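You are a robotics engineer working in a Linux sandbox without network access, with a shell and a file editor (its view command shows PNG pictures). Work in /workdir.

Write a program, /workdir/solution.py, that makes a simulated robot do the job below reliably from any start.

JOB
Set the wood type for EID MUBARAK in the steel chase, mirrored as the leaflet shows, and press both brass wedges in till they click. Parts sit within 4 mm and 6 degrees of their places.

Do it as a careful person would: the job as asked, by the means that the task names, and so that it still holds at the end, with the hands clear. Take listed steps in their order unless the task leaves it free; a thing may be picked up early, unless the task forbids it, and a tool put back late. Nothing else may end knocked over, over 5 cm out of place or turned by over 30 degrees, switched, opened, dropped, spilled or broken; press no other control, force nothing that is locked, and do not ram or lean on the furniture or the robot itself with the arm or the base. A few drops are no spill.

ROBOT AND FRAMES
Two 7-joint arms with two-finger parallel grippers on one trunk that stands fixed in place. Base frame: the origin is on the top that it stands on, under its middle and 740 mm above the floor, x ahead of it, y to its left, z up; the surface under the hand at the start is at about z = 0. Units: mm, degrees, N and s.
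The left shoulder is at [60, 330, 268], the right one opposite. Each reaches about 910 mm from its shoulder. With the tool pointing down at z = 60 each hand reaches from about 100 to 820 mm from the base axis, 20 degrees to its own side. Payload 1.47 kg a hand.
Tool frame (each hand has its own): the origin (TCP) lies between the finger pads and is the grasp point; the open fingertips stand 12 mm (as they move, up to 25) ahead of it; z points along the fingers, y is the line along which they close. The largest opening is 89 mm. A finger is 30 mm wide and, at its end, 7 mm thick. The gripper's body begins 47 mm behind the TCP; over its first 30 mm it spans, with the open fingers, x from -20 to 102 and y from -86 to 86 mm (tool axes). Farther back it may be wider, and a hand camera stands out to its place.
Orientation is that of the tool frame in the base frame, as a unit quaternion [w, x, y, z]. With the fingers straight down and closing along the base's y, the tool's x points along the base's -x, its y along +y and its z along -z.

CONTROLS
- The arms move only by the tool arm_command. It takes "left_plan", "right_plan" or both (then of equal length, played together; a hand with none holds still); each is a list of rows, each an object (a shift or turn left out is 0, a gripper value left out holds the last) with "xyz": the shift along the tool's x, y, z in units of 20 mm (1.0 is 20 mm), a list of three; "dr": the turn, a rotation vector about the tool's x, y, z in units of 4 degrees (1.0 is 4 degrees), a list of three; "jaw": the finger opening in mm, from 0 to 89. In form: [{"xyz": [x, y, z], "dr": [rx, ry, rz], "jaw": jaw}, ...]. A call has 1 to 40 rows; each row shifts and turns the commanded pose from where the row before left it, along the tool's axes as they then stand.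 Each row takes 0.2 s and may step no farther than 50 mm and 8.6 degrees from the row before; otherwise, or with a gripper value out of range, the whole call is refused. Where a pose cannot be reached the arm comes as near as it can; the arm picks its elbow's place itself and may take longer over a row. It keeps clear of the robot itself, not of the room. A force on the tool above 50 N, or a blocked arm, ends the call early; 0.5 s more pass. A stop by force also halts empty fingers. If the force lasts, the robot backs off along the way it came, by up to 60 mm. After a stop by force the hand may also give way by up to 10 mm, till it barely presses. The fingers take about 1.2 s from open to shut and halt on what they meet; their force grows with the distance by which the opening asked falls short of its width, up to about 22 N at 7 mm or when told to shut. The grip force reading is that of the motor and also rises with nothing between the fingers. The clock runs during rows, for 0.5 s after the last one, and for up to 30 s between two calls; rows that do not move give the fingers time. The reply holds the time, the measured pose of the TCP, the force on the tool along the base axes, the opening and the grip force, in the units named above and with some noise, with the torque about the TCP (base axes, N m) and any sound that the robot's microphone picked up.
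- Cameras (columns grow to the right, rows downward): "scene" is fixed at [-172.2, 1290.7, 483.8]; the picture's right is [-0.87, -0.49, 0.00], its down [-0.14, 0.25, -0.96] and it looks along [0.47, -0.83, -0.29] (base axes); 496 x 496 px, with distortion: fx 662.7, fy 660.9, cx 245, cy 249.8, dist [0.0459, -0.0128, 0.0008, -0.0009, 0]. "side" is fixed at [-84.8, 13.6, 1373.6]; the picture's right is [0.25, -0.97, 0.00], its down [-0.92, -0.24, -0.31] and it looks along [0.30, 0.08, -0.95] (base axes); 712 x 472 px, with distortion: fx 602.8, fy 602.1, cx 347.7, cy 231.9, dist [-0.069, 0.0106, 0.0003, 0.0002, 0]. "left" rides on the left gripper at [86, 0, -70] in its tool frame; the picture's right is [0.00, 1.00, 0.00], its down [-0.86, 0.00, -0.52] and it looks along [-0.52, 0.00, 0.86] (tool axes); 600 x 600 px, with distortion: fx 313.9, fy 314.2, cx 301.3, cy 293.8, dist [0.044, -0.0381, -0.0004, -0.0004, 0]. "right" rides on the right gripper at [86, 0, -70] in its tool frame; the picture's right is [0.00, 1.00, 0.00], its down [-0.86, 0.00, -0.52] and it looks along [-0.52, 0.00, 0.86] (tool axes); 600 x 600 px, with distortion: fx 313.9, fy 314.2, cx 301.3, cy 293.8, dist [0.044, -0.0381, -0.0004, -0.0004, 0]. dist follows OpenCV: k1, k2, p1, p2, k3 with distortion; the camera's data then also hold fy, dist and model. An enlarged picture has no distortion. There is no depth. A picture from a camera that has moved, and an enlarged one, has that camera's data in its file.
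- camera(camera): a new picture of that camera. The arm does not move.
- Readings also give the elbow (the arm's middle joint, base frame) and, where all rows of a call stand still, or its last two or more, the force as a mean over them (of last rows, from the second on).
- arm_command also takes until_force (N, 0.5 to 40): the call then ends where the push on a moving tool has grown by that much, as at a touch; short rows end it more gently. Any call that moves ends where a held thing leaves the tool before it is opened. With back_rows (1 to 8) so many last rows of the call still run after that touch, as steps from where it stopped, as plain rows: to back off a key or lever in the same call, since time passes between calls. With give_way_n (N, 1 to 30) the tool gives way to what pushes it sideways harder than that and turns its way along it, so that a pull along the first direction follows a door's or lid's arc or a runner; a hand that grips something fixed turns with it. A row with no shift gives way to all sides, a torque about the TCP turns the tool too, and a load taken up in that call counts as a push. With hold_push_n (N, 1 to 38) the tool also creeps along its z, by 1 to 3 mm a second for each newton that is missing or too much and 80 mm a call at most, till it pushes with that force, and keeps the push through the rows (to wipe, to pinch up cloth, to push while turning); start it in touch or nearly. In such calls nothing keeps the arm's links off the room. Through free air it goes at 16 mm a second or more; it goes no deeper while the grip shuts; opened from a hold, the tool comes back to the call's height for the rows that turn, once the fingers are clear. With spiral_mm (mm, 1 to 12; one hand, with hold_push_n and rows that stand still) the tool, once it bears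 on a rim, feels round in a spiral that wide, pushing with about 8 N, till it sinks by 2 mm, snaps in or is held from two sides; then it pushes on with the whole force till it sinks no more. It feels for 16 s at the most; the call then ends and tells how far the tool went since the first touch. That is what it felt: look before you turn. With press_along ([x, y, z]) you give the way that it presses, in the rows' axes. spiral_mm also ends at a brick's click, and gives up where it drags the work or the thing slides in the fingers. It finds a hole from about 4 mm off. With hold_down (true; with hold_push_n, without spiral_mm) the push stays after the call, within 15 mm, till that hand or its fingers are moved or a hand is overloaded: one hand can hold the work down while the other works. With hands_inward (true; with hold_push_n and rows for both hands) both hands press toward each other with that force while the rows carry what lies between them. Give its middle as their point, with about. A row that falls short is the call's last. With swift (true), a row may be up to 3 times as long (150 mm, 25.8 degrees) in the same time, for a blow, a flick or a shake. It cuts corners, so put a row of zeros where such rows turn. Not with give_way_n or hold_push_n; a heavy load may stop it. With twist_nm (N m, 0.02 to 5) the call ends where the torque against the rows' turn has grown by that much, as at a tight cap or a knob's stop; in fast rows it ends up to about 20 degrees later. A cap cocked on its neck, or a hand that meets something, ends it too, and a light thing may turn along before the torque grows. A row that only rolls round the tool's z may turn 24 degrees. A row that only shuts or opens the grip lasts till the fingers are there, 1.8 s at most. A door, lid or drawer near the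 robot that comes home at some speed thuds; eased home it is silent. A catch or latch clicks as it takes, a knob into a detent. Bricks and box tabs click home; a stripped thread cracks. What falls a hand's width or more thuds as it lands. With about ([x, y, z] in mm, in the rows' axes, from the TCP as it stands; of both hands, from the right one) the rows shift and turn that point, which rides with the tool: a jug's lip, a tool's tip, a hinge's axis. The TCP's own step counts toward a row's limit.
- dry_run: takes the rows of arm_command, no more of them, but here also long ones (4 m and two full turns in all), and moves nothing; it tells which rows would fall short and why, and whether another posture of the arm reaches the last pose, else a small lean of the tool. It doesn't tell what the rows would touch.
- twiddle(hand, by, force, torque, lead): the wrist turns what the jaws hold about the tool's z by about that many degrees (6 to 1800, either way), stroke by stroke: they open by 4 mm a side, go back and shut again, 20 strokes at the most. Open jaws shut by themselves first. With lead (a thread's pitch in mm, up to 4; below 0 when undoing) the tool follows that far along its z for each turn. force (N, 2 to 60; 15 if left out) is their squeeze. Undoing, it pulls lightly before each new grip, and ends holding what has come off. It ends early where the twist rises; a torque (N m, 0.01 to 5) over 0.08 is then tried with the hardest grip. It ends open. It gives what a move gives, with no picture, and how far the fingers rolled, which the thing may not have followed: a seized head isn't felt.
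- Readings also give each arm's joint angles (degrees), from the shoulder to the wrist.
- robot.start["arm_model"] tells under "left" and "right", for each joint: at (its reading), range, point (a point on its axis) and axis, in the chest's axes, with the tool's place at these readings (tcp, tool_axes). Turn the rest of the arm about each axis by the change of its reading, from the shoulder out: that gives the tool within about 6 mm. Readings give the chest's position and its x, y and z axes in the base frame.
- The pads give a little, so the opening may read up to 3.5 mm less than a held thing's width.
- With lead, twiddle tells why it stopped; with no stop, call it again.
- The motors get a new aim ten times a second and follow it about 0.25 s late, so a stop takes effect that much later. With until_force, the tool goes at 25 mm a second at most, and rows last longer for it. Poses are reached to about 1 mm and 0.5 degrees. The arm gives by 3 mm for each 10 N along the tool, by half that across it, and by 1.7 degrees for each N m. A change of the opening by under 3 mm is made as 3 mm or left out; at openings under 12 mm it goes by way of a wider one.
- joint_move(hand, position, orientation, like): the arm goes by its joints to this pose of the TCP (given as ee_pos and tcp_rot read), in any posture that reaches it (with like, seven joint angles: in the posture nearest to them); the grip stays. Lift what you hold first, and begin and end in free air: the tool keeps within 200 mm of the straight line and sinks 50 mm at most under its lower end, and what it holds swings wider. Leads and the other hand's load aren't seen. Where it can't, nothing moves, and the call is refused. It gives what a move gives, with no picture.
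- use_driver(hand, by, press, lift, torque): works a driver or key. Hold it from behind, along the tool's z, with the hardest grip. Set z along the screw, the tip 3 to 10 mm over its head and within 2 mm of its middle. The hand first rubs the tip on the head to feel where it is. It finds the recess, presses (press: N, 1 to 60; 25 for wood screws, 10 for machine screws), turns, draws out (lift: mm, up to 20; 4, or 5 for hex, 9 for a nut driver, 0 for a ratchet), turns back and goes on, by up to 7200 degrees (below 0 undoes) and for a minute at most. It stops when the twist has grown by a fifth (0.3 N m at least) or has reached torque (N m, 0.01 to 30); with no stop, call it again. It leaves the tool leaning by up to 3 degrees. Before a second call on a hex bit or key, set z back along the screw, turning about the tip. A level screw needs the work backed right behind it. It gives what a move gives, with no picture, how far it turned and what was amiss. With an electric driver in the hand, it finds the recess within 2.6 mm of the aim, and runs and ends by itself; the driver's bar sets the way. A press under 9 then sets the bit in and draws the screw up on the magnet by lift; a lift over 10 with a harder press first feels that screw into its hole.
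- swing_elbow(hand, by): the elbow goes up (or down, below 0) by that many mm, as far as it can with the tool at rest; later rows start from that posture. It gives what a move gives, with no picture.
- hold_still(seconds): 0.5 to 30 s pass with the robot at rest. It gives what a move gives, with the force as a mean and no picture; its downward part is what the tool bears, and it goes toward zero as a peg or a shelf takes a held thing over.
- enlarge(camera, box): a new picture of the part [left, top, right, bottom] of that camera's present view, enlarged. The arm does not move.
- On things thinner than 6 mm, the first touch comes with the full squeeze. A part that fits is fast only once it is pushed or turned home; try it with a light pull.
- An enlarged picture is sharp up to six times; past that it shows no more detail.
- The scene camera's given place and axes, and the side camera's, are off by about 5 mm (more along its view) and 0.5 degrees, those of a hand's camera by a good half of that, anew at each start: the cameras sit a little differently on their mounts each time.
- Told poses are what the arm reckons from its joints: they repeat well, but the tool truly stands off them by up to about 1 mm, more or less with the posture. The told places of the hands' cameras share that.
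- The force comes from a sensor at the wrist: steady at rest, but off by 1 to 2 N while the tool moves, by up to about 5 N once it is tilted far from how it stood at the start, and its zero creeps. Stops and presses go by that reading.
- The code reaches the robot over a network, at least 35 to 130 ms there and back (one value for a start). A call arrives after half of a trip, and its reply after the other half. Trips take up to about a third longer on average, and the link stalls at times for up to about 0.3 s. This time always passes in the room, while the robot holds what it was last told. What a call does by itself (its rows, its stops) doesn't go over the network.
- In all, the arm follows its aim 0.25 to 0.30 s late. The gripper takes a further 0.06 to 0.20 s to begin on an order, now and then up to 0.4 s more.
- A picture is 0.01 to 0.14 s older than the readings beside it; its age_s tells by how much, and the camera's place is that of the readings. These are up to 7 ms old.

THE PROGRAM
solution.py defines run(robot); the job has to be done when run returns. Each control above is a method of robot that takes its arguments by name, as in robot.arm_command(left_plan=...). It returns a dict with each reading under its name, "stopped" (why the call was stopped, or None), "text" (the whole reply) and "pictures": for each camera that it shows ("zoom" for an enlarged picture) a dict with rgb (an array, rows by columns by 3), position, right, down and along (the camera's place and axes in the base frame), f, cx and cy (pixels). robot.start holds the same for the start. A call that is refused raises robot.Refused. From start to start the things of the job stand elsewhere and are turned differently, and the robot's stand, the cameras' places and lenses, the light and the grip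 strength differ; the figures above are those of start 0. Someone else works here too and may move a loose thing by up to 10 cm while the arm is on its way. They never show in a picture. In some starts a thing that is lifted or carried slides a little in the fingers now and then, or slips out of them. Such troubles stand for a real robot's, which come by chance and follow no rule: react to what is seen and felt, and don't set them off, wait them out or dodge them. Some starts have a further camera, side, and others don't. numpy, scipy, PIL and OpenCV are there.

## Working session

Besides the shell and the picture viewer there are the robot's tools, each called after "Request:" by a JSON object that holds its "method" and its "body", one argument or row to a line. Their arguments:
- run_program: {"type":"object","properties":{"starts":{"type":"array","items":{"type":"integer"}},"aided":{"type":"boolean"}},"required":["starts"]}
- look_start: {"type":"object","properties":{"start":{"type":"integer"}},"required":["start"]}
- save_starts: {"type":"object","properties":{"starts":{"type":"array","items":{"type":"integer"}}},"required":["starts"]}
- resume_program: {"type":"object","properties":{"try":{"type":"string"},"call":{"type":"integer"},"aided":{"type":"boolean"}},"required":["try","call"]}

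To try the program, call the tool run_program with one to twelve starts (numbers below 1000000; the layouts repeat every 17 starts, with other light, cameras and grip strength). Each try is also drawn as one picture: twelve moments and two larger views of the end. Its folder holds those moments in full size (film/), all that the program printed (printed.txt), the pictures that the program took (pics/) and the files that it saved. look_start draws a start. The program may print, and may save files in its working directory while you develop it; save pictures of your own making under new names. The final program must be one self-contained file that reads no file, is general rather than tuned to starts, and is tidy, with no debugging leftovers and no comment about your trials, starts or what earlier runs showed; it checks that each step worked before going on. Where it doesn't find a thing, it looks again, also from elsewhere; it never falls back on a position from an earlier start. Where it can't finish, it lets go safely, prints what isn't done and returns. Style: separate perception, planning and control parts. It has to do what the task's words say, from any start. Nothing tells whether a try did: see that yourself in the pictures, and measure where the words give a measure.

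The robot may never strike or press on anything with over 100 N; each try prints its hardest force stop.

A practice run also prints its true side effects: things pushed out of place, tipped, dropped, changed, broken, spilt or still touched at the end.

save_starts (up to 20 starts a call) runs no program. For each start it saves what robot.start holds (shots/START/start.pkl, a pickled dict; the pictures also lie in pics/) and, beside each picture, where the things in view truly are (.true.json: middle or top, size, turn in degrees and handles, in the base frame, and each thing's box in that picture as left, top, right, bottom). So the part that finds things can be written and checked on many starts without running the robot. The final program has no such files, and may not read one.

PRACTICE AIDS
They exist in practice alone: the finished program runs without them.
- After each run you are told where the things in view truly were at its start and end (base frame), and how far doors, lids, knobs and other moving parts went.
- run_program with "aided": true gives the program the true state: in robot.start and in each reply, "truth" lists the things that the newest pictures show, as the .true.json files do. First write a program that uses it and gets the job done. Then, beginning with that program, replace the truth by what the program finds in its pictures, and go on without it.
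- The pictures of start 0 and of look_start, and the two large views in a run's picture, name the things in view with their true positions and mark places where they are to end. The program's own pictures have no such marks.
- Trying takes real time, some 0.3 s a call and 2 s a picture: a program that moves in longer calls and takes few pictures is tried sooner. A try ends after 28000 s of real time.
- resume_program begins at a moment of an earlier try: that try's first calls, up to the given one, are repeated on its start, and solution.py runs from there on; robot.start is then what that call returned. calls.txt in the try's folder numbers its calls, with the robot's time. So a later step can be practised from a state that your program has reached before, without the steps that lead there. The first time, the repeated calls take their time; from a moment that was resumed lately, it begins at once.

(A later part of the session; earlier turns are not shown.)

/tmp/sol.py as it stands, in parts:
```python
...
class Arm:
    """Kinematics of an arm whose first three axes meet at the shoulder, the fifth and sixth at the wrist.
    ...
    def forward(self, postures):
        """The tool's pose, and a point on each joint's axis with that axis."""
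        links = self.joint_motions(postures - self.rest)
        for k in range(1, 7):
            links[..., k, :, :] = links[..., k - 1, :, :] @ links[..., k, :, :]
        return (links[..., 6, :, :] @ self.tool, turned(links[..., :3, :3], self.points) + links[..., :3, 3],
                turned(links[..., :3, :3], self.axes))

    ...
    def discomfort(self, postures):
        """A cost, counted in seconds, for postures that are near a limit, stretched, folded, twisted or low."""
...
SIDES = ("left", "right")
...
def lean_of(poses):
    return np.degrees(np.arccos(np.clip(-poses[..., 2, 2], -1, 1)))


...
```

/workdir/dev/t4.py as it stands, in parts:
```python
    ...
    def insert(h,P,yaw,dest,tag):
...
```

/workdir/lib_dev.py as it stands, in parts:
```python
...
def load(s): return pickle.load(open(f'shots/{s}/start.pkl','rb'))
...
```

```bash
cd /workdir && cat src/40_job.py
```

```text
# ======================================================================================
# The job
# ======================================================================================

SLIDE_FORCE, TOUCH_FORCE, FEELING_FORCE, EASING_FORCE, PRESS_FORCES = 5.0, 6.0, 8.0, 14.0, (30.0, 39.0)
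RELEASE_ROOM = 8.0
ALL_ROUND = [(heading, 0) for heading in range(0, 360, 45)]


class CannotFinish(Exception):
    pass


class Job:
    def __init__(self, robot):
        self.start = robot.start
        self.hands = Hands(robot)
        self.scene = Scene()
        self.planner = Planner(robot.start, self.scene, self.hands.postures)
        self.clicked, self.doubted, self.in_view = [], [], []

    # ---- Getting about ----

    def travel(self, side, posture, pose=None, load=None):
        """Takes an arm to a posture by joint moves, or by rows where those are refused; tells whether it did."""
        hands, avoid = self.hands, []
        for _ in range(10):
            space = self.planner.space(side, hands.opening(side), load=load)
            route = space.joint_route(hands.postures[side], posture, avoid)
            if route is None:
                return False
            for via in route:
                before, last = hands.postures[side], np.array_equal(via, posture)
                aim = pose if last and pose is not None else space.arm.forward(via)[0]
                stop = hands.joint_move(side, aim, via)
                if stop == "refused":
                    poses = space.tool_way(before, via)
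                    trouble = "no way" if poses is None else hands.shortfall(side, poses)
                    if last and "no clear posture" in trouble:
                        return False
                    if trouble:
                        avoid.append(np.array([before, via]))
                        break
                    stop = hands.follow(side, [*poses[:-1], aim])
                if stop or last:
                    return not stop
                if np.abs(hands.postures[side] - via).max() > 10:
                    break
        return False

    def park(self, side):
        return self.planner.is_parked(side) or self.travel(side, self.planner.parking(side))

    def reach(self, side, posture, pose):
        """Brings an empty hand to a pose, with the other arm out of its way."""
        self.park(SIDES[1 - SIDES.index(side)])
        if np.abs(self.hands.postures[side] - posture).max() < 20:
            poses = between(self.hands.aims[side], pose)
            if self.planner.space(side, self.hands.opening(side)).hand_slack(poses).min() > 3:
                if not self.hands.follow(side, poses):
                    return True
        return self.travel(side, posture, pose)

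    def reach_any(self, poses, costs):
        """Brings a hand to one of the poses; gives its side and the pose's index, or None."""
        tried = set()
        for side, posture, k in self.planner.look(poses, costs):
            if len(tried) < 8 and (side, k) not in tried:
                tried.add((side, k))
                if self.reach(side, posture, poses[k]):
                    return side, k
        return None

    def carry(self, side, part, above, put):
        """Takes a held part to the pose above its place, level where the arm can."""
        hands, width = self.hands, self.hands.opening(side)
        load = body(part.kind, inverse(hands.aims[side]) @ part.pose)
        space = self.planner.space(side, width, load=load)
        cost, poses = space.level_route(hands.postures[side], hands.aims[side], above, between(above, put))
        if cost < 20 and not hands.shortfall(side, [*poses, put]):
            arrived = not hands.follow(side, poses)
        else:
            higher = shift(z=25) @ above
            _, postures, costs = space.stances(put, between(put, higher))
            costs = costs + self.planner.effort(side, postures)
            arrived = not hands.follow(side, lift_of(hands.aims[side], 25)) and any(
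                hands.holds(side, width) and self.travel(side, postures[k], higher, load) for k in np.argsort(costs)[:3])
            arrived = arrived and not hands.follow(side, [above])
        part.pose = hands.aims[side] @ load.pose
        return arrived

    # ---- Looking ----

    def well_seen(self, picture, steepest=50.0):
        balls = [np.vstack([arm.column, arm.balls(self.hands.postures[side])]) for side, arm in self.planner.arms.items()]
        balls += [b for side in SIDES for b in [placed_balls(self.hands.tool(side), BODY_BALLS)]
                  if np.linalg.norm(b[:, :3] - picture.eye, axis=1).min() > 30]
        return self.scene.well_seen(picture, np.vstack([MAST_BALLS, *balls]), steepest)

    def inspect(self, side, place, radius=85.0):
        """Takes a sharp picture round a place and brings the scene up to date with it."""
        scene, picture = self.scene, self.hands.picture(side, place, radius)
        sees_chase = scene.follow_chase(picture)
        self.in_view = scene.take_in(picture, self.well_seen(picture, 62))
        for part in self.in_view:
            if sees_chase and part.slot and part not in self.clicked and not scene.sits(part, part.slot):
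                part.slot = None
        return picture

    def looks_at(self, place, radius, headings, slants, most, apart):
        """Inspects a place from one side after another, and yields the pictures."""
        tried = []
        while len(tried) < most:
            poses, costs = slanted_views(place, headings, slants, self.hands.mounts["left"], tried, apart)
            choice = self.reach_any(poses, costs) if poses else None
            if choice is None:
                return
            picture = self.inspect(choice[0], place, radius)
            tried.append(picture.eye)
            yield picture

    def scan(self, side, picture):
        """Looks closer at what may be unknown parts in a wide picture; gives the cells that it covers."""
        scene, mask = self.scene, self.well_seen(picture)
        scene.follow_chase(picture, search=True)
        left, misses = mask.copy(), 0
        while misses < 2 and not scene.is_complete():
            spots = scene.unknown_spots(picture, left)
            if not spots:
                break
            count, place = len(scene.parts), spots[0][1]
            self.inspect(side, place)
            left &= np.linalg.norm((TABLE - place)[..., :2], axis=-1) > 30
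            misses += len(scene.parts) <= count
        return mask

    def search(self, unseen, found, height, pictures=None):
        """Looks over the table from a height, where most is unseen, until something is found."""
        unseen, tried = unseen.copy(), []
        enough = 0.015 * unseen.sum()
        while not found() and unseen.sum() > enough and len(tried) < 12:
            poses, costs = survey_poses(unseen, height, self.hands.mounts["left"], tried)
            choice = self.reach_any(poses, costs) if poses else None
            if choice is None:
                break
            tried.append(poses[choice[1]])
            picture = self.hands.picture(choice[0])
            unseen[self.scan(choice[0], picture)] = 0
            if pictures is not None:
                pictures.append(picture)
        return found()

    def likely_cells(self, near=None):
        """Weights for where on the table to look first: round a place, else before the leaflet."""
        reach = np.min([np.linalg.norm((TABLE - arm.shoulder)[..., :2], axis=-1) for arm in self.planner.arms.values()], 0)
        cells = self.scene.open_table() & (reach > 75) & (reach < 800) & (np.linalg.norm(TABLE, axis=-1) > 80)
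        if near is not None:
            return cells * (np.linalg.norm((TABLE - near)[..., :2], axis=-1) < 150) * 1.0
        x, y, _ = np.moveaxis(apply(inverse(self.scene.leaflet), TABLE), -1, 0)
        return cells * (TABLE[..., 0] > 60) * (np.abs(x) < 470) * (y > -470) * (y < 130) * 1.0

    def find_leaflet(self):
        """Calibrates the hands' cameras and finds the leaflet, raising and tilting the hands if need be."""
        hands, shots = self.hands, self.start["pictures"]
        fixed = [Picture(shot) for name, shot in shots.items() if name not in SIDES]
        taken = {side: [shots[side]] for side in SIDES}
        pictures = []
        for tilt, yaw in ((0, 0), (22, 0), (0, 35), (0, -70)):
            for side in SIDES:
                if tilt or yaw:
                    aim = hands.aims[side]
                    hands.follow(side, [shift(z=2 * tilt) @ shift(*aim[:3, 3]) @ turn(Z, yaw) @ pose_of(axes=aim[:3, :3]) @ turn(Y, -tilt)])
                    taken[side].append(hands.shoot(side))
                hands.calibrate(side, taken[side])
                pictures.append(hands.as_picture(side, taken[side][-1]))
            self.scene.leaflet = find_leaflet(fixed + pictures)
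            if self.scene.leaflet is not None:
                return pictures
        raise CannotFinish("the leaflet was not found")

    def survey(self):
        scene = self.scene
        pictures = self.find_leaflet()
        unseen = self.likely_cells()
        for side, picture in zip(SIDES, pictures[-2:]):
            unseen[self.scan(side, picture)] = 0
        self.search(unseen, lambda: False, 370, pictures)
        if not self.find(lambda: scene.chase is not None):
            raise CannotFinish("the chase was not found")
        pose, matches = refine_leaflet(pictures, scene.leaflet)
        if matches.max() > 0.5:
            scene.leaflet = pose
        scene.boards = find_boards(pictures, scene.open_table() & ~scene.over_chase(TABLE, 4))

    def find(self, found, near=None):
        """Searches near a place first, then all over the table and from lower down."""
        if found() or near is not None and self.search(self.likely_cells(near), found, 260):
            return True
        return any(self.search(self.likely_cells(), found, height) for height in (330, 250))

    def look_round(self, kind, near, most):
        """Looks at a place from several sides for what is lacking of a kind, however it may lie."""
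        scene, pictures = self.scene, []
        for picture in self.looks_at(near * (1, 1, 0) + 15 * Z, 125, ALL_ROUND, ((40, 0), (25, 3)), most, 110):
            pictures.append(picture)
            if scene.lacks(kind) and kind != "wedge":
                scene.find_tumbled(picture, kind, near, 108)
                if scene.lacks(kind) and len(pictures) > 1:
                    scene.find_bare(pictures, kind, near)
            if not scene.lacks(kind):
                return True
        return False

    def find_parts(self, kind):
        """Finds what is lacking of a kind: where it was last seen, then from above, then place by place."""
        scene, near = self.scene, self.scene.last_seen.get(kind)
        if near is not None and self.look_round(kind, near, 6) or self.find(lambda: not scene.lacks(kind), near):
            return
        places = TABLE[::20, ::20][self.likely_cells()[::20, ::20] > 0]
        far = np.linalg.norm(places - (scene.chase[:3, 3] if near is None else near), axis=1)
        if not any(self.look_round(kind, place, 3) for place in places[np.argsort(far)]):
            raise CannotFinish("the " + kind + " was not found")

    def study_block(self, block):
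        """Looks at a bare block's sides until its glyph is seen."""
        edge = block.pose[:2, np.abs(block.pose[2, :3]).argmin()]
        headings = [(np.degrees(np.arctan2(edge[1], edge[0])) + side + askew, abs(askew) / 12)
                    for side in (0, 90, 180, 270) for askew in (0, 20, -20)]
        pictures = []
        for picture in self.looks_at(block.pose[:3, 3], 55, headings, ((42, 0), (30, 2)), 4, 120):
            pictures.append(picture)
            if block in self.scene.parts:
                self.scene.find_glyph(pictures, block)
            if block.sure or block not in self.scene.parts:
                return

    def study_wedge(self, wedge):
        """Looks along a wedge's length until it is sure which end is the tapered one."""
        length = np.degrees(np.arctan2(wedge.pose[1, 1], wedge.pose[0, 1]))
        headings = [(length + end + askew, abs(askew) / 12) for end in (0, 180) for askew in (0, 25, -25)]
        for picture in self.looks_at(wedge.pose[:3, 3], 55, headings, ((38, 0), (28, 1)), 3, 70):
            if wedge in self.scene.parts:
                self.scene.find_taper(picture, wedge)
            if wedge.sure or wedge not in self.scene.parts:
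                return

    def check(self, slots):
        """Looks at the blocks in these slots from above; tells whether they all sit. Those that are in
        none of several views are given up."""
        unseen = [part for part in self.scene.parts if part.kind != "wedge" and any(part.slot is slot for slot in slots)]
        middle = np.mean([part.pose[:3, 3] for part in unseen], 0)
        for _ in self.looks_at(middle, 125, ALL_ROUND, ((12, 0), (28, 2)), 4, 70):
            unseen = [part for part in unseen if part in self.scene.parts and part not in self.in_view]
            if not unseen:
                break
        for part in unseen:
            self.scene.forget(part)
        return all(self.scene.in_slot(slot) for slot in slots)

    # ---- Moving a part ----

    def pick(self, part, step):
        """Looks at a part from above it, grips and lifts it. Gives None when it holds it, else what was amiss."""
        hands, side, grasp = self.hands, step.side, step.grasp
        expected = part.pose
        if not self.reach(side, step.posture, approach_of(expected @ grasp.pose)[-1]):
            return "unreachable"
        self.inspect(side, expected[:3, 3])
        if part not in self.scene.parts or distance(part.pose, expected) > 9 or angle_between(part.pose, expected) > 9:
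            return "elsewhere"
        pick = part.pose @ grasp.pose
        way_in = np.array([*approach_of(pick)[-2::-1], pick])
        if self.planner.space(side, grasp.opening, part).hand_slack(way_in).min() < -0.8:
            return "elsewhere"
        if hands.shortfall(side, [*way_in, *lift_of(pick)]):
            return "unreachable"
        if abs(hands.opening(side) - grasp.opening) > 2:
            hands.set_jaw(side, grasp.opening)
        hands.follow(side, way_in, until_force=TOUCH_FORCE)
        amiss = "missed"
        if distance(hands.tool(side), pick) < 2.5:
            hands.set_jaw(side, grasp.width - 10)
            if hands.holds(side, grasp.width):
                height = max(LIFT + CHASE_FLOOR - lowest(part.kind, part.pose), 20)
                gently = TOUCH_FORCE if self.scene.over_chase(pick[:3, 3], 10) else None
                hands.follow(side, lift_of(hands.aims[side], height), until_force=gently)
                if hands.tool(side)[2, 3] > pick[2, 3] + 5 or not hands.holds(side, grasp.width):
                    part.pose, part.held, part.slot = hands.aims[side] @ inverse(grasp.pose), True, None
                    return None
                amiss = "fast"
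            elif hands.opening(side) < grasp.width - 8:
                self.scene.forget(part)
            hands.set_jaw(side, grasp.opening)
        hands.follow(side, approach_of(hands.aims[side]))
        return amiss

    def put(self, part, step):
        """Takes a held part to the step's goal and lowers it there; tells whether it stands there."""
        hands, scene, side = self.hands, self.scene, step.side
        in_hand, goal_in_chase = inverse(step.grasp.pose), inverse(scene.chase) @ step.goal

        def entry():
            return (entry_of(part.kind, scene.chase @ goal_in_chase) if step.final else step.goal) @ inverse(in_hand)

        for _ in range(4):
            if not hands.holds(side, step.grasp.width) or not self.carry(side, part, shift(z=LIFT) @ entry(), entry()):
                return False
            picture = hands.picture(side)
            tool = hands.tool(side)
            part.pose = tool @ in_hand
            if step.final and part.kind == "wedge" and part not in self.doubted and hangs_upside_down(picture, part.pose, tool):
                part.sure = False
                self.doubted.append(part)
                return False
            if scene.follow_held(picture, part, tool):
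                in_hand = inverse(tool) @ part.pose
            part.pose = hands.aims[side] @ in_hand
            if step.final and not scene.follow_chase(picture, search=True) and not self.find_chase_holding(side, part):
                return False
            above = shift(z=LIFT) @ entry()
            if distance(above, hands.aims[side]) < 10 and angle_between(above, hands.aims[side]) < 12:
                stands = self.lower(part, step, entry())
                if stands or not step.final or not hands.holds(side, step.grasp.width):
                    return stands
        return False

    def lower(self, part, step, entry):
        """Lowers a held part by feel and slides a block toward its neighbour.
        Tells whether it got down; if not, it is raised again."""
        hands, side = self.hands, step.side
        in_hand = inverse(hands.aims[side]) @ part.pose
        near, bottom = shift(z=LIFT - 8) @ entry, shift(z=1.0 if step.final else -1.0) @ entry
        hands.follow(side, [near, *between(near, bottom, 3)], until_force=TOUCH_FORCE)
        if step.final:
            self.work_in(step, entry[2, 3], 3.0 if part.kind == "wedge" else 1.0)
        short = hands.tool(side)[2, 3] - entry[2, 3]
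        if not step.final and short > 4:
            self.scene.bumps.append(step.goal[:3, 3])
        is_down = short < (5.5 if step.final else 11) and hands.holds(side, step.grasp.width)
        if not is_down:
            hands.follow(side, lift_of(hands.aims[side], max(LIFT - short, 1)))
        elif step.final and part.kind != "wedge":
            start, ahead = shift(z=max(1 - short, 0)) @ hands.aims[side], self.scene.chase[:3, 0]
            way = SIDE_GAP + 1 - (start - entry)[:3, 3] @ ahead
            hands.follow(side, between(start, shift(*way * ahead) @ start, 1), until_force=SLIDE_FORCE)
        part.pose = hands.aims[side] @ in_hand
        return is_down

    def work_in(self, step, home, proud):
        """Works a held part down that has met the slot's rim or a neighbour: straight on, else feeling
        round. The hand is to end so much proud of its home height."""
        hands, side = self.hands, step.side

        def is_short(least, most):
            return least < hands.tool(side)[2, 3] - home < most and hands.holds(side, step.grasp.width)

        for _ in range(2):
            if is_short(proud + 2, CHASE_TOP - CHASE_FLOOR + 2):
                bottom = shift(z=home + proud - hands.tool(side)[2, 3]) @ hands.aims[side]
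                hands.follow(side, between(hands.aims[side], bottom, 0.7), until_force=EASING_FORCE)
            if is_short(6, 26):
                hands.feel_round(side, FEELING_FORCE, 3.5)

    def find_chase_holding(self, side, part):
        """Looks for the chase from higher up, with a part in the hand."""
        hands = self.hands
        in_hand = inverse(hands.aims[side]) @ part.pose
        for _ in range(2):
            higher = lift_of(hands.aims[side], 90)
            if not self.planner.space(side).can_follow(hands.postures[side], higher) or hands.follow(side, higher):
                return False
            part.pose = hands.aims[side] @ in_hand
            if self.scene.follow_chase(hands.picture(side), search=True):
                return True
        return False

    def put_aside(self, part, step):
        """Brings a held part over a free spot, if it can, and lowers it as it hangs."""
        hands, side = self.hands, step.side
        in_hand, up = inverse(hands.aims[side]) @ part.pose, upper_axis(part.pose)
        for spot in self.planner.spots(part):
            put = shift(*spot[:2], np.abs(up) @ HALF[part.kind]) @ level(part.pose, up) @ inverse(in_hand)
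            if not hands.holds(side, step.grasp.width):
                return
            is_free = self.planner.space(side, step.grasp.opening).hand_slack(put[None])[0] > 0
            if is_free and self.carry(side, part, shift(z=LIFT) @ put, put):
                break
        self.set_down(side, part)

    def set_down(self, side, part):
        """Lowers a held part straight down until it touches."""
        start = self.hands.aims[side]
        bottom = shift(z=-1.5 - lowest(part.kind, part.pose)) @ start
        self.hands.follow(side, between(start, bottom, 5), until_force=TOUCH_FORCE)
        part.pose = self.hands.aims[side] @ inverse(start) @ part.pose

    def release(self, side, part):
        hands = self.hands
        part.held, part.felt = False, True
        hands.set_jaw(side, max(hands.opening(side), 20) + RELEASE_ROOM)
        way_up = lift_of(hands.aims[side], CLEAR_HEIGHT)
        is_free = self.planner.space(side, hands.opening(side)).hand_slack(way_up[-1:])[0] > 0
        hands.follow(side, way_up if is_free else lift_of(hands.aims[side]))

    def take_step(self, part, step):
        """Carries out a step and looks at where the part is then. Gives what was amiss, or None."""
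        amiss = self.pick(part, step)
        if amiss:
            return amiss
        if not self.put(part, step):
            amiss = "unreachable"
            self.put_aside(part, step)
        if not self.hands.holds(step.side, step.grasp.width):
            amiss = "lost"
            self.scene.forget(part)
        self.release(step.side, part)
        self.inspect(step.side, part.pose[:3, 3] * (1, 1, 0) + 15 * Z, 110)
        return amiss

    # ---- Filling the chase ----

    def fill(self, slot):
        """Brings a part of the slot's kind into it."""
        scene, failed, looked_again = self.scene, [], False
        for _ in range(24):
            if scene.lacks(slot.kind):
                self.find_parts(slot.kind)
            goal = scene.chase @ slot.pose
            part = min(scene.loose(slot.kind), key=lambda loose: distance(loose.pose, goal))
            if not part.sure and not scene.sits(part, slot):
                (self.study_block if part.is_bare else self.study_wedge)(part)
                if part not in scene.parts:
                    continue
            if scene.sits(part, slot):
                part.slot = slot
                return
            moved, step = self.planner.next_move(part, goal, [key for key in failed if failed.count(key) > 1])
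            if moved in self.clicked or step is None and looked_again:
                break
            if step is None:
                failed, looked_again, moved.felt = [], True, False
                next(self.looks_at(moved.pose[:3, 3], 85, ALL_ROUND, ((12, 0), (28, 2)), 1, 0), None)
                continue
            amiss = self.take_step(moved, step)
            if amiss in (None, "lost"):
                failed, looked_again = [], False
            else:
                failed += [step.key] * (2 if amiss == "unreachable" else 1)
                moved.felt &= amiss != "missed"
        raise CannotFinish("the " + slot.kind + " could not be set")

    def press(self, wedge):
        """Presses a wedge home with the shut fingertips; tells whether it clicked."""
        hands = self.hands
        for force in PRESS_FORCES:
            for side, posture, touch in self.planner.pressing(wedge)[:6]:
                above, near, heard = shift(z=CLEAR_HEIGHT) @ touch, shift(z=5) @ touch, len(hands.sounds)
                hands.set_jaw(side, 0)
                if not self.reach(side, posture, above):
                    continue
                if not hands.follow(side, between(above, near), until_force=TOUCH_FORCE):
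                    hands.follow(side, between(near, shift(z=-4 - 0.3 * force) @ touch, 1), until_force=force)
                hands.follow(side, [above], jaw=47)
                if any(word in sound for sound in hands.sounds[heard:] for word in ("snap", "click")):
                    return True
                self.inspect(side, wedge.pose[:3, 3], 110)
                break
            if wedge.slot is None:
                break
        return False

    def is_fast(self, wedge):
        """Tries with a light pull whether a wedge that did not click is fast. If not, it is taken out."""
        step = self.planner.clearing(wedge, ())
        if step is not None and self.take_step(wedge, step) == "fast":
            return True
        wedge.sure = False
        return False

    def set_line(self, line):
        """Sets a line's blocks in their order, checks them, and locks them with a wedge."""
        scene, slots = self.scene, [slot for slot in SLOTS if slot.line is line]
        for _ in range(3 * len(slots)):
            empty = [slot for slot in slots if scene.in_slot(slot) is None]
            if not empty:
                wedge = scene.in_slot(slots[-1])
                if self.press(wedge) or wedge.slot and self.is_fast(wedge):
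                    self.clicked.append(wedge)
                    return
            elif empty[0].kind != "wedge" or self.check(slots[:-1]):
                self.fill(empty[0])
        raise CannotFinish("a line could not be locked")

    def run(self):
        self.survey()
        for line in LINES:
            self.set_line(line)
        if not self.check(SLOTS):
            raise CannotFinish("not all blocks were seen in their places at the end")

    def let_go(self):
        """Sets down what a hand still holds, and takes the hands up and clear."""
        hands = self.hands
        for part in [part for part in self.scene.parts if part.held]:
            side = min(SIDES, key=lambda side: distance(hands.aims[side], part.pose))
            self.set_down(side, part)
            self.release(side, part)
        for side in SIDES:
            if hands.aims[side][2, 3] < 140:
                hands.follow(side, lift_of(hands.aims[side], 150 - hands.aims[side][2, 3]), until_force=20)

    def report(self):
        missing = ", ".join(slot.kind for slot in SLOTS if self.scene.in_slot(slot) is None) or "nothing"
        return "not in its place: %s; wedges pressed home: %d of %d" % (missing, len(self.clicked), len(LINES))


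def run(robot):
    job = Job(robot)
    try:
        job.run()
        print("Done: the type is set and both wedges are pressed home.")
    except (CannotFinish, robot.Refused) as reason:
        print("Not finished: %s (%s)." % (reason, job.report()))
    finally:
        job.let_go()
```

```bash
cd /workdir && cat src/22_steps.py
```

```text
# ---- Grasps, and the steps that bring a part to its place ----

SIDES = ("left", "right")
DOWNWARD = np.diag([-1.0, 1.0, -1.0, 1.0])
HOVER, LIFT, CLEAR_HEIGHT, SIDE_GAP = 72.0, 44.0, 64.0, 3.5
Grasp = namedtuple("Grasp", "pose width opening")
Step = namedtuple("Step", "cost side grasp goal final posture key")


def lean_of(poses):
    return np.degrees(np.arccos(np.clip(-poses[..., 2, 2], -1, 1)))


def grasps_across(kind, axis, heading, flip):
    """Tool poses in a part's frame that close across one of its axes and come from one heading round that
    axis, with their costs. They differ in how deep and how far aside they hold it."""
    half = HALF[kind]
    closing, above = np.eye(3)[axis], np.eye(3)[1 if axis == 2 else 2]
    ahead = -apply(turn(closing, heading), above)
    across = closing * (-1 if flip else 1)
    axes = np.column_stack([np.cross(across, ahead), across, ahead])
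    usual = 13 - half[2]
    depth, aside = grid(usual + np.array([0, 2, 4.5, 7]), np.arange(-12, 12.1, 1.0)).reshape(-1, 2).T
    tips = np.outer(aside, axes[:, 0]) - np.outer(depth, ahead)
    face = grid(*[np.arange(0.75 - h, h, 1.5) if k != axis else [0] for k, h in enumerate(half)]).reshape(-1, 3)
    face = face[face[:, 2] < half[2] - RELIEF * (kind != "wedge")]
    on_pad = (face - tips[:, None]) @ axes
    area = np.sum((np.abs(on_pad[..., 0]) < FINGER_HALF_WIDTH) & (on_pad[..., 2] < 0), 1) * 1.5 ** 2
    poses = np.repeat(pose_of(axes=axes)[None], len(tips), 0)
    poses[:, :3, 3] = tips - tip_reach(2 * half[axis]) * ahead
    costs = 0.1 * np.abs(aside) + 0.4 * (depth - usual) + 100 / np.maximum(area, 1)
    return poses[area > 55], costs[area > 55]


def approach_of(tool):
    """The poses from the grasp back to where the hand hovers and looks."""
    return between(tool, tool @ shift(z=-HOVER))


def lift_of(tool, height=LIFT):
    return between(tool, shift(z=height) @ tool)


def entry_of(kind, goal):
    """Where a part goes down into its slot, before it is slid home."""
    return goal @ shift(x=0.7 if kind == "wedge" else -SIDE_GAP)


class Planner:
    """Chooses what the arms do, from what the scene holds and where the arms are."""

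    def __init__(self, start, scene, postures):
        self.arms = {side: Arm(start, side) for side in SIDES}
        self.scene, self.postures = scene, postures
        self.rests = {}

    def robot_balls(self, side, posture):
        arm = self.arms[side]
        hand = np.vstack([BODY_BALLS, [(0, y, z, 32) for y in (-50, 0, 50) for z in (-5, -45)]])
        return np.vstack([arm.column, arm.balls(posture), placed_balls(arm.forward(posture)[0], hand)])

    def space(self, side, opening=FULL_OPENING, without=None, load=None, beside_parked=False):
        other = SIDES[1 - SIDES.index(side)]
        posture = self.parking(other) if beside_parked else self.postures[other]
        return Space(self.arms[side], backdrop(self.scene.leaflet), self.scene.boxes(without),
                     np.vstack([MAST_BALLS, self.robot_balls(other, posture)]), opening, load)

    def parking(self, side):
        """A folded posture that faces away from the work as far as the wall allows."""
        now = self.postures[side]
        if side not in self.rests:
            space = Space(self.arms[side], backdrop(self.scene.leaflet), [], MAST_BALLS)
            postures = np.array([(-heading, -25, 0, 125, 0, 80, 0) for heading in (80, 60, 100, 120)]
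                                + [(-heading, -60, 0, 125, 0, 105, 0) for heading in (40, 20, 0, -20)], float)
            postures[:, 6] = np.clip(now[6], -140, 140)
            self.rests[side] = next((posture for posture in postures[space.slack(postures) > 25]
                                     if space.joint_route(now, posture) is not None), now)
        return np.r_[self.rests[side][:6], np.clip(now[6], -140, 140)]

    def is_parked(self, side):
        return np.abs(self.postures[side] - self.parking(side))[:6].max() < 15

    def effort(self, side, postures):
        """About how long it takes until this arm is in each of the postures."""
        other = SIDES[1 - SIDES.index(side)]
        return np.abs(postures - self.postures[side]).max(-1) / JOINT_SPEED + 4 * (not self.is_parked(other))

    def look(self, poses, costs):
        """The ways to take a hand to one of the poses, the best first: side, posture and the pose's index."""
        options = []
        for side in SIDES:
            space = self.space(side, beside_parked=True)
            for k in np.flatnonzero(space.hand_slack(np.array(poses)) > 12):
                postures, _, discomfort = space.stances(poses[k], most=6)
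                totals = discomfort + self.effort(side, postures) + costs[k]
                options += [(total, side, posture, k) for total, posture in zip(totals, postures)]
        return [option[1:] for option in sorted(options, key=lambda option: option[0])]

    def holds(self, part, axes, rest):
        """The ways to hold a part that suit both how it lies and how it is to rest, the cheapest first."""
        found = []
        for axis, heading in itertools.product(axes, range(0, 360, 15)):
            ahead = -apply(turn(np.eye(3)[axis], heading), np.eye(3)[1 if axis == 2 else 2])
            leans = [np.degrees(np.arccos(np.clip(-pose[2, :3] @ ahead, -1, 1))) for pose in (part.pose, rest)]
            if max(leans) < 62 and min(leans) < 47:
                found += [((leans[0] / 22) ** 2 + (leans[1] / 22) ** 2, (axis, heading, flip)) for flip in (0, 1)]
        return sorted(found)

    def steps(self, part, goals, final, axes, refused):
        """Steps that take a part to one of the goals in one go. The goals share their way up."""
        found = []
        for lean_cost, hold in self.holds(part, axes, goals[0]):
            if lean_cost > min((step.cost for step in found), default=np.inf) - 4:
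                break
            poses, costs = grasps_across(part.kind, *hold)
            width = 2 * HALF[part.kind][hold[0]]
            for side in SIDES:
                if len(poses) and (side, hold, final) not in refused:
                    found += self.steps_with(side, part, poses, costs + lean_cost, width, goals, final, hold)
        return sorted(found, key=lambda step: step.cost)

    def steps_with(self, side, part, poses, costs, width, goals, final, hold):
        if distance(part.pose, shift(*self.arms[side].shoulder)) > 900:
            return []
        wide, narrow, shut = (self.space(side, width + room, part, beside_parked=True) for room in (13, 7, 0))
        slacks = [space.hand_slack(part.pose @ poses) for space in (wide, narrow)]
        roomy = slacks[0] > np.minimum(slacks[1] - 1, 2)
        slack = np.minimum(np.where(roomy, *slacks), shut.hand_slack(part.pose @ poses) + 1)
        costs = np.where(slack > 0, costs + 0.4 * np.maximum(3 - slack, 0) + 1.0 * ~roomy, np.inf)
        steps, picks = [], {}
        for rank, goal in enumerate(goals):
            if len(steps) >= 3 or not np.isfinite(costs.min()):
                break
            slack = np.minimum(shut.hand_slack(goal @ poses), narrow.hand_slack(goal @ poses))
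            totals = np.where(slack > (0 if final else 1), costs + 0.8 * np.maximum(0.8 - slack, 0), np.inf)
            k = totals.argmin()
            if not np.isfinite(totals[k]):
                continue
            pick, put = part.pose @ poses[k], goal @ poses[k]
            if k not in picks:
                free = narrow.hand_slack(np.vstack([approach_of(pick), lift_of(pick)])).min() > 0
                picks[k] = narrow.stances(pick, approach_of(pick)) if free else ([], [], [])
            low, high, pick_costs = picks[k]
            if not len(low):
                break
            there, _, put_costs = narrow.stances(put, lift_of(put, LIFT + 20))
            if len(there) and narrow.hand_slack(lift_of(put)).min() > 0:
                onward = (np.abs(low[:, None] - there).max(-1) / 30 + put_costs).min(1)
                total = totals[k] + pick_costs + self.effort(side, high) + onward + 0.05 * rank
                grasp = Grasp(poses[k], width, width + (13 if roomy[k] else 7))
                steps.append(Step(total.min(), side, grasp, goal, final, high[total.argmin()], (side, hold, final)))
        return steps

    def spots(self, part):
        """Free places on the table between the things, the handiest first."""
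        places = TABLE[::2, ::2].reshape(-1, 3)
        places = places[self.scene.is_on_table(places)]
        room = np.min([box_distance(box, places) for box in self.scene.boxes(part) + [backdrop(self.scene.leaflet)[0][0]]]
                      + [np.linalg.norm(places, axis=1) - 110]
                      + [np.linalg.norm((places - bump)[:, :2], axis=1) - 50 for bump in self.scene.bumps], 0)
        chase = self.scene.chase[:3, 3]
        awkward = [np.abs(np.linalg.norm((p - arm.shoulder)[..., :2], axis=-1) - 400).clip(100) / 100
                   for p in (places, chase) for arm in self.arms.values()]
        costs = (np.minimum(awkward[0] + awkward[2], awkward[1] + awkward[3]) * 2 - np.minimum(room, 80) / 20
                 + np.linalg.norm(places - chase, axis=1) / 250 + np.linalg.norm(places - part.pose[:3, 3], axis=1) / 400)
        costs[room < np.linalg.norm(HALF[part.kind][:2]) + 10] = np.inf
        chosen = []
        while len(chosen) < 8 and costs.min(initial=np.inf) < np.inf:
            chosen.append(places[costs.argmin()])
            costs[np.linalg.norm(places - chosen[-1], axis=1) < 60] = np.inf
        return chosen

    def put_downs(self, part, up, spot, yaws, refused):
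        """Steps that put a part down on a spot with one of its axes upward."""
        rest = level(part.pose, up)
        axes = [k for k in (1, 0, 2) if not up[k] and abs(part.pose[2, k]) < 0.6]
        goals = [shift(*spot[:2], np.abs(up) @ HALF[part.kind]) @ turn(Z, yaw) @ rest for yaw in yaws]
        return self.steps(part, goals, False, axes, refused)

    def choices(self, part, goal, refused, spots, may_move):
        """Steps toward a goal: the last one, then such that turn the part the right way up, then such
        that only move it. Each comes with the cost of the whole way."""
        for step in self.steps(part, [goal], True, [1], refused)[:1]:
            yield step.cost, step
        ups = [] if part.pose[2, 2] > 0.7 else [Z] if part.pose[2, 2] > -0.5 else [X, -X, Y, -Y]
        for spot, up in itertools.product(spots, ups):
            for step in self.put_downs(part, up, spot, (0, 40, -40, 80, -80, 120, -120, 160, -160), refused)[:2]:
                yield step.cost + self.onward_cost(part, step.goal, goal), step
        for spot, yaw in itertools.product(spots[:4] if may_move else [], range(0, 360, 45)):
            if yaw or np.linalg.norm((spot - part.pose[:3, 3])[:2]) > 30:
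                for step in self.put_downs(part, upper_axis(part.pose), spot, [yaw], refused)[:1]:
                    yield step.cost + self.onward_cost(part, step.goal, goal) + 6, step

    def onward_cost(self, part, pose, goal):
        real, part.pose = part.pose, pose
        costs = (cost for cost, _ in self.choices(part, goal, (), [pose[:3, 3]], False))
        cost = next((cost for cost in costs if cost < np.inf), np.inf if pose[2, 2] > -0.5 else 200)
        part.pose = real
        return cost

    def next_step(self, part, goal, refused=()):
        """The first step of a good way that brings a part to its goal, or None."""
        best, good_enough = (np.inf, None), np.interp(part.pose[2, 2], (-1, 0, 1), (62, 34, 24))
        for cost, step in self.choices(part, goal, refused, self.spots(part), True):
            best = min(best, (cost, step), key=lambda choice: choice[0])
            good_enough += 1
            if best[0] < good_enough:
                break
        return best[1]

    def clearing(self, part, refused):
        """A step that puts a part on a free spot, or None."""
        steps = (step for spot, yaw in itertools.product(self.spots(part), (0, 45, -45, 90, -90))
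                 for step in self.put_downs(part, upper_axis(part.pose), spot, [yaw], refused))
        return next(steps, None)

    def next_move(self, part, goal, refused):
        """The part to move next, which may be one in the way, and its step or None."""
        scene = self.scene
        other = scene.in_the_way(part, entry_of(part.kind, goal), -1.2, scene.parts)
        if other is None:
            step = self.next_step(part, goal, refused)
            other = scene.in_the_way(part, part.pose, 25, [loose for loose in scene.parts if loose.slot is None])
            if step is not None or other is None:
                return part, step
        return other, self.clearing(other, refused)

    def pressing(self, wedge):
        """Ways to touch a wedge's top with an edge of the shut fingertips, the best first.
        Each is a side, the posture above the wedge and the pose at the touch."""
        top, along = apply(wedge.pose, HALF["wedge"] * Z), turn(Z, yaw_of(self.scene.chase))
        options = []
        for side, flip, lean in itertools.product(SIDES, (0, 180), (0, 10, -10, 19, -19, 28, -28)):
            edge = FINGER_HALF_WIDTH * (1 if lean >= 0 else -1) * (-1 if flip else 1)
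            aside = apply(along, X * (0 if lean else HALF["wedge"][0] - 2.5))
            touch = shift(*top + aside) @ along @ turn(Y, lean) @ turn(Z, flip) @ DOWNWARD
            touch = touch @ shift(edge, 0, -tip_reach(0))
            space = self.space(side, 0, wedge, beside_parked=True)
            slack = space.hand_slack(np.array([touch, *lift_of(touch, CLEAR_HEIGHT)]))
            if slack[0] > -0.5 and slack.min() > -7.5:
                _, postures, costs = space.stances(touch, lift_of(touch, CLEAR_HEIGHT))
                costs = costs + self.effort(side, postures) + (lean / 5) ** 2 - 2 * min(slack.min(), 0)
                options += [(costs[k], side, postures[k], touch) for k in np.argsort(costs)[:2]]
        return [option[1:] for option in sorted(options, key=lambda option: option[0])]


def looking(eye, heading, slant, mount):
    """The tool pose that puts a hand's camera at the eye, looking down with a slant toward a heading."""
    axes = turn(Z, heading) @ DOWNWARD @ turn(Y, np.degrees(np.arctan2(-mount[0, 2], mount[2, 2])) - slant)
    return shift(*eye) @ axes @ shift(*-mount[:3, 3])


def survey_poses(unseen, height, mount, tried):
    """Tool poses from which a hand's camera sees much that is unseen, and costs for seeing less."""
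    offsets = grid(*[np.arange(-50, 51) * TABLE_STEP] * 2, [0])[:, :, 0]
    options = []
    for heading in range(0, 360, 45):
        ahead, aside, _ = np.moveaxis(apply(turn(Z, -heading), offsets), -1, 0) / (height - 20)
        view = (ahead > -0.38) & (ahead < 0.55) & (np.abs(aside) < 0.72 + 0.25 * ahead)
        gains = cv2.filter2D(unseen.astype(np.float32), -1, view.astype(np.float32), borderType=cv2.BORDER_CONSTANT)
        options += [(gain, place, heading) for gain, place in zip(gains[::11, ::11].ravel(), TABLE[::11, ::11].reshape(-1, 3))]
    options = sorted((option for option in options if option[0] > 0.01 * unseen.sum() + 1), key=lambda option: -option[0])
    options = options[:30] + options[30:300:9]
    poses = [(looking(place + height * Z, heading, 17, mount), 16 * (1 - gain / options[0][0])) for gain, place, heading in options]
    poses = [(pose, cost) for pose, cost in poses
             if all(distance(pose, old) > 100 or angle_between(pose, old) > 60 for old in tried)]
    return [pose for pose, _ in poses], [cost for _, cost in poses]


def slanted_views(place, headings, slants, mount, tried, apart):
    """Tool poses from which a hand's camera looks at a place, apart from those tried, and their costs.
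    The headings and slants of its line of sight come with costs of their own."""
    views = []
    for (heading, askew), (slant, cost), roll in itertools.product(headings, slants, (0, 90, -90)):
        eye = place + 215 * apply(turn(Z, heading) @ turn(Y, -slant), Z)
        tool = looking(eye, heading + roll, 20 if roll else slant + 6, mount)
        if all(np.linalg.norm(eye - old) > apart for old in tried):
            views.append((tool, askew + cost + abs(roll) / 45))
    return [tool for tool, _ in views], [cost for _, cost in views]
```

```bash
cd /workdir && cat dev/j2.py dev/j4.py dev/qs.py; cat dev/f.sh; cat dev/sum.sh; ls runs | tail -30
```

```text
import sys,glob,pickle,os; sys.path.insert(0,'/workdir/dev')
from data import *
try: D=pickle.load(open('/tmp/jm2.pkl','rb'))
except Exception: D={}
for f in sorted(glob.glob('runs/0[123]*/rec.pkl')):
    run=f.split('/')[1]
    if run in D or run[:3]<'012': continue
    R=records(f); start=R[0][2]; n=0; last=start; out=[]
    for name,k,r in R[1:]:
        if not isinstance(r,str): n+=1
        if name=='joint_move':
            s=k['hand']; o='left' if s=='right' else 'right'
            out.append(dict(n=n,side=s,q0=np.array(last[s+'_joint angles']),like=np.array(k['like']),pos=k['position'],quat=k['orientation'],q1=None if isinstance(r,str) else np.array(r[s+'_joint angles']),other=np.array(last[o+'_joint angles']),open=last[s+'_opening'],dt=None if isinstance(r,str) else r['t'],t0=last['t'],msg=r if isinstance(r,str) else r['stopped']))
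        if not isinstance(r,str) and 't' in r and name!='dry_run': last=r
    D[run]=({k:v for k,v in start.items() if k!='pictures'},out)
pickle.dump(D,open('/tmp/jm2.pkl','wb'))
tot=0;dev=[]
for run,(start,out) in D.items():
    arms={s:Arm(start,s) for s in SIDES}
    for m in out:
        if m['q1'] is None: continue
        tot+=1; d=np.abs(m['q1']-m['like']).max(); dev.append(d)
        if d>12:
            a=arms[m['side']]; S=np.linspace(0,1,30)[:,None]
            lo=[placed_balls(a.forward(m['q0']+S*(q-m['q0']))[0],np.vstack([BODY_BALLS,finger_balls(m['open'])])) for q in (m['like'],m['q1'])]
            lo=[(b[...,2]-b[...,3]).min().round() for b in lo]
            print(run[:3],run[9:],m['n'],m['side'][0],'d%3.0f'%d,'like',m['like'].round().astype(int),'got',m['q1'].round().astype(int),'low',lo[0],lo[1])
dev=np.array(dev); print(tot,[(t,(dev>t).sum()) for t in (3,6,9,12,20,30)])
import sys,glob,pickle,os; sys.path.insert(0,'/workdir/dev')
from data import *
def stats(a,q0,q1):
    S=np.linspace(0,1,41)[:,None]; Q=q0+S*(q1-q0); T=a.forward(Q)[0]; P=T[:,:3,3]
    w=unit(P[-1]-P[0]); ast=np.linalg.norm(P-P[0]-np.outer(np.clip((P-P[0])@w,0,(P[-1]-P[0])@w),w),axis=1).max()
    b=a.balls(Q); h=placed_balls(T,np.vstack([BODY_BALLS,finger_balls(50)]))
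    return 'dip %4.0f astray %4.0f z %4.0f>%4.0f self %4.0f col %4.0f mast %4.0f turn %3.0f'%(min(P[0,2],P[-1,2])-P[:,2].min(),ast,P[0,2],P[-1,2],ball_gaps(np.concatenate([h,b[:,-4:]],1),b[:,:4]).min(),ball_gaps(np.concatenate([h,b[:,-6:]],1),a.column).min(),ball_gaps(np.concatenate([h,b[:,4:]],1),MAST_BALLS).min(),angle_between(T[0],T[-1]))
if __name__=='__main__':
  R=records('runs/025_start43/rec.pkl'); st=pickle.load(open('state.pkl','rb'))['start']; a=Arm(st,'left'); last=None
  for name,k,r in R[1:]:
    if name=='joint_move' and k['hand']=='left':
        q0=np.array(last['left_joint angles']); like=np.array(k['like'])
        if like[0]==-25:
            print(like.astype(int),'REFUSED' if isinstance(r,str) else 'dt %.1f'%(r['t']-last['t']),stats(a,q0,like))
            if not isinstance(r,str) and np.abs(r['left_joint angles']-like).max()>10: print('      got',stats(a,q0,np.array(r['left_joint angles'])))
    if not isinstance(r,str) and 't' in r and name!='dry_run': last=r
  q0=np.array([-17,10,14,137,-123,-28,-109.]); print(stats(a,q0,np.array([-25,40,31,155,-113,-60,-80.]))); print(stats(a,q0,np.array([-59,75,68,146,-165,-32,-23.])))
import re,sys,glob,numpy as np
for f in sorted(sum([glob.glob('runs/%s_start*/log.txt'%r) for r in sys.argv[1:]],[])):
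    T=open(f).read()
    Q=np.array([eval(m) for m in re.findall(r' q (\[[^\]]*\])',T)])
    P=np.array([eval(m) for m in re.findall(r'(\[[^\]]*\]) o=',T)])
    print(f[5:16],'min',Q.min(0)[1:6],'max',Q.max(0)[1:6],'n q4>160',(Q[:,3]>160).sum(),'refused',T.count('REFUSED'),'travelFalse',len(re.findall(r'< travel.*=> False',T)),'min r',np.hypot(P[:,0],P[:,1]).min().round())
f () 
{ 
    grep -vE "identify|follow_chase|follow_part|hold_still|enlarge|camera|next_step" $1 | sed -E 's/Step\([0-9.]+ (left|right) (\([^)]*\)) final=([A-Za-z]+).*goal (\([^)]*\))\)/S\2 \4/; s/ +/ /g; s/yaw |tilt |\[[0-9.]+s\]|=> None//g; s/the commanded pose.*//; s/STOP stopped//' | awk -v a=$2 -v b=$3 '$1>=a && $1<=b' | cut -c1-${4:-190}
}
#!/bin/bash
# sum.sh RUNPREFIX : notable events per start
for d in /workdir/runs/$1_start*; do echo "== $(basename $d) $(tail -2 $d/printed.txt | tr '\n' ' ' | cut -c1-170)"
grep -E "< take_step.*=> [a-z]|< check.*False|< lower.*=> False|find_tumbled|< press.*False|is_fast|Traceback|> find " $d/log.txt | sed -E 's/Step\(.*\)\) /S /; s/ +/ /g; s/yaw |tilt |\[[0-9.]+s\]//g' | cut -c1-130
echo "   steps $(grep -c '< take_step' $d/log.txt) snaps $(grep -c 'HEARD snap' $d/log.txt) other sounds: $(grep -o 'HEARD.*' $d/log.txt | grep -v snap | tr '\n' ' ')"; done
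020_start17
020_start18
020_start19
020_start20
020_start22
020_start24
020_start26
020_start27
020_start29
020_start31
021_start22
022_start24
023_start12
023_start24
023_start26
023_start3
024_start32
024_start33
024_start34
024_start35
024_start36
024_start37
024_start38
024_start39
024_start40
024_start41
024_start42
024_start43
025_start43
026_start43
```

```bash
cd /workdir && python3 dev/j2.py | tail -20; cat > /tmp/j5.py <<'E'
import sys,pickle; sys.path.insert(0,'/workdir/dev')
from data import *
D=pickle.load(open('/tmp/jm2.pkl','rb'))
for run,(start,out) in D.items():
    if run[:3] in ('025','026') or run[:3]<'015': continue
    arms={s:Arm(start,s) for s in SIDES}
    for m in out:
        a=arms[m['side']]
        if m['like'][5]<-40:
            print(run[:3],run[9:],m['n'],m['side'][0],'like',m['like'].round().astype(int),'disc %.1f'%a.discomfort(m['like']),'z %3.0f>%3.0f'%(a.forward(m['q0'])[0][2,3],m['pos'][2]),'lean %3.0f'%lean_of(a.forward(m['like'])[0]),'REF' if m['q1'] is None else 'd%.0f'%np.abs(m['q1']-m['like']).max())
E
python3 /tmp/j5.py
```

```text
023 24 439 l d 36 like [ 21   1  57 132 -12  62 -28] got [ 56   0  21 132 -11  61 -29] low 95.0 98.0
024 33 108 l d 23 like [ 15  -2 -25 140  18  62 -23] got [ -8  -2  -2 140  18  63 -24] low 57.0 57.0
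024 36 280 l d 14 like [ 57  -1  13 137 -11  55 -32] got [ 71  -1  -1 138 -12  55 -31] low 77.0 77.0
024 36 352 l d 14 like [ 12  -1   3 124   8  57  66] got [ 26  -1 -12 124   8  57  67] low 83.0 83.0
024 36 407 l d 16 like [  9  -1   2 138   0  43 -61] got [ -8  -1  18 138   1  43 -61] low 82.0 82.0
024 37 46 l d 22 like [  5   0 -10 135  12  56  35] got [ 27   1 -32 135  12  56  35] low 82.0 82.0
024 38 299 r d 13 like [ 14   2   9 123  -9  65 -25] got [ 27   3  -4 122  -8  65 -26] low 84.0 84.0
024 41 137 l d 19 like [ 23  -2  20 137  17  36 -60] got [  4  -2  39 137  18  37 -61] low 82.0 82.0
024 42 198 l d 23 like [ 29  -2 -22 139  14  53  42] got [  6  -2   0 140  15  53  41] low 78.0 77.0
024 42 286 l d 25 like [ 16   1 -27 129  14  61  -2] got [ -8   1  -2 130  14  61  -1] low 86.0 86.0
024 43 158 l d 57 like [ -25   40   31  155 -113  -60  -80] got [ -59   75   68  146 -165  -32  -23] low 43.0 -7.0
025 43 6 l d 56 like [ -25   40   31  155 -113  -60  -80] got [ -59   75   67  146 -163  -32  -24] low 51.0 -15.0
025 43 10 l d 52 like [ -25   40   31  155 -113  -60 -140] got [ -58   73   65  147 -160  -32  -88] low 60.0 -9.0
025 43 20 l d 48 like [ -25   40   31  155 -135  -60  -80] got [ -55   69   64  150 -170  -44  -32] low 38.0 -0.0
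026 43 7 l d 55 like [ -25   40   31  155 -113  -60  -80] got [ -59   75   67  146 -163  -32  -25] low 41.0 -11.0
026 43 11 l d 56 like [ -25   40   31  155 -113  -60  -80] got [ -59   75   67  146 -164  -32  -24] low 49.0 -10.0
026 43 15 l d 56 like [ -25   40   31  155 -113  -60  -80] got [ -59   75   67  146 -163  -32  -24] low 57.0 -5.0
026 43 29 l d 46 like [ -25   40   31  155 -105  -60  -80] got [ -59   73   63  147 -151  -28  -34] low 43.0 -15.0
026 43 33 l d 64 like [ -25   40   31  150 -113  -60  -80] got [ -59   78   72  141 -172  -32  -16] low 44.0 -13.0
2636 [(3, np.int64(616)), (6, np.int64(165)), (9, np.int64(80)), (12, np.int64(52)), (20, np.int64(23)), (30, np.int64(12))]
015 13 106 l like [ 35 -31 -51 156 148 -50 -15] disc 7.7 z 251>118 lean   0 d0
015 16 267 r like [ 76 -29 -55 155 151 -53  24] disc 8.3 z 241>118 lean   7 d2
015 8 23 l like [ 53 -26 -55 153 150 -46 -30] disc 7.0 z 405>110 lean   0 d1
020 17 104 l like [ -55  -26   60  151 -149  -47  -16] disc 6.4 z 229>112 lean   0 REF
020 17 105 l like [ -55  -26   60  151 -149  -47  -16] disc 6.4 z 276>112 lean   0 REF
020 17 106 l like [ -55  -26   60  151 -149  -47  -16] disc 6.4 z 260>112 lean   0 REF
020 17 108 l like [ -55  -26   60  151 -149  -47  -16] disc 6.4 z 227>112 lean   0 d1
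020 17 268 l like [  89  -33  -39  161  153  -48 -102] disc 10.5 z 358>114 lean   0 d0
020 17 465 l like [  -4  -30   44  158 -152  -48   20] disc 8.8 z 218>115 lean   0 d1
020 18 265 l like [ -34   -5  -15  146 -162  -45 -123] disc 7.9 z 167>117 lean  15 d1
020 19 35 r like [  19   15   20  131 -113  -68  -44] disc 6.9 z 286>248 lean  64 d1
020 19 35 r like [ -16   26  -41  146 -149  -65  -11] disc 8.0 z 248> 91 lean  45 REF
020 19 37 r like [  11   18    4  135 -122  -67  -36] disc 7.0 z 248>183 lean  57 d2
020 19 37 r like [ -16   26  -41  146 -149  -65  -11] disc 8.0 z 183> 91 lean  45 REF
020 19 39 r like [   3   20   -6  137 -129  -66  -29] disc 7.0 z 183>143 lean  52 d2
020 19 39 r like [ -16   26  -41  146 -149  -65  -11] disc 8.0 z 143> 91 lean  45 REF
020 19 41 r like [  -3   22  -13  139 -134  -66  -25] disc 7.1 z 143>120 lean  49 d2
020 19 41 r like [ -16   26  -41  146 -149  -65  -11] disc 8.0 z 120> 91 lean  45 REF
020 19 43 r like [ -10   24  -26  143 -142  -65  -18] disc 7.4 z 120> 98 lean  47 d1
020 19 43 r like [ -16   26  -41  146 -149  -65  -11] disc 8.0 z  97> 91 lean  45 REF
020 19 45 r like [  -8   24  -17  135 -149  -59  -12] disc 6.9 z  97> 74 lean  37 d1
020 19 45 r like [ -16   26  -41  146 -149  -65  -11] disc 8.0 z  74> 91 lean  45 REF
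020 19 47 r like [  -3   11  -20  133 -154  -70   -1] disc 9.8 z  74>164 lean  37 d0
020 19 47 r like [ -16   26  -41  146 -149  -65  -11] disc 8.0 z 164> 91 lean  45 REF
020 19 49 r like [  -9   18  -30  140 -152  -68   -6] disc 8.8 z 164>122 lean  42 d0
020 19 49 r like [ -16   26  -41  146 -149  -65  -11] disc 8.0 z 122> 91 lean  45 REF
020 22 68 r like [126 -32 -48 159 149 -48  37] disc 8.7 z 359>110 lean   0 REF
020 22 69 r like [126 -32 -48 159 149 -48  37] disc 8.7 z 297>110 lean   0 REF
020 22 70 r like [126 -32 -48 159 149 -48  37] disc 8.7 z 175>110 lean   0 REF
020 22 76 r like [ 126  -31  -48  159  149  -48 -143] disc 8.6 z 110>110 lean   0 d1
020 22 562 l like [125 -26 -57 158 149 -57   8] disc 9.8 z 114>113 lean  15 REF
020 22 563 l like [125 -26 -57 158 149 -57   8] disc 9.8 z 166>113 lean  15 REF
020 22 564 l like [125 -26 -57 158 149 -57   8] disc 9.8 z 175>113 lean  15 REF
020 22 566 l like [125 -26 -57 158 149 -57   8] disc 9.8 z 156>113 lean  15 d3
020 22 577 l like [ 86 -37 -32 165 156 -50 -12] disc 13.2 z 110>117 lean   0 d1
023 24 83 r like [-108   22 -151  161 -156  -61   87] disc 17.4 z 159>140 lean  23 d2
023 24 510 r like [-10  33  96 148  98 -58  65] disc 6.9 z 240>124 lean  29 d1
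023 24 511 r like [-44  78  92 115 157 -56 109] disc 9.9 z 124>184 lean  60 d2
023 26 302 l like [ -13   20   46  129 -130  -42   56] disc 4.5 z 105>165 lean  46 d2
024 33 233 r like [ -72  -32   58  154 -152  -53  -58] disc 8.3 z 194>118 lean   7 d2
024 34 380 l like [-109  -15   86  161 -115  -66   19] disc 11.9 z 106>139 lean  44 d3
024 34 381 l like [-102    7   84  158  -91  -40   -7] disc 6.8 z 140>165 lean  51 d2
024 35 401 l like [ 47 -39 -71 147 151 -48 119] disc 6.9 z 272>117 lean  15 d1
024 36 166 r like [-103  -33   72  154 -148  -52  -60] disc 7.9 z 369> 93 lean  11 d2
024 39 333 l like [125 -26 -57 158 150 -56   8] disc 9.7 z 114>112 lean  15 REF
024 39 334 l like [125 -26 -57 158 150 -56   8] disc 9.7 z 171>112 lean  15 REF
024 39 337 l like [125 -26 -57 158 150 -56   8] disc 9.7 z 153>112 lean  15 d3
024 39 347 l like [ 87 -36 -32 164 156 -50 -12] disc 13.0 z 110>117 lean   0 d2
024 42 32 l like [ 49 -25 -53 154 152 -46 147] disc 7.3 z 364>110 lean   0 d4
024 43 158 l like [ -25   40   31  155 -113  -60  -80] disc 6.9 z 105>172 lean  81 d57
```

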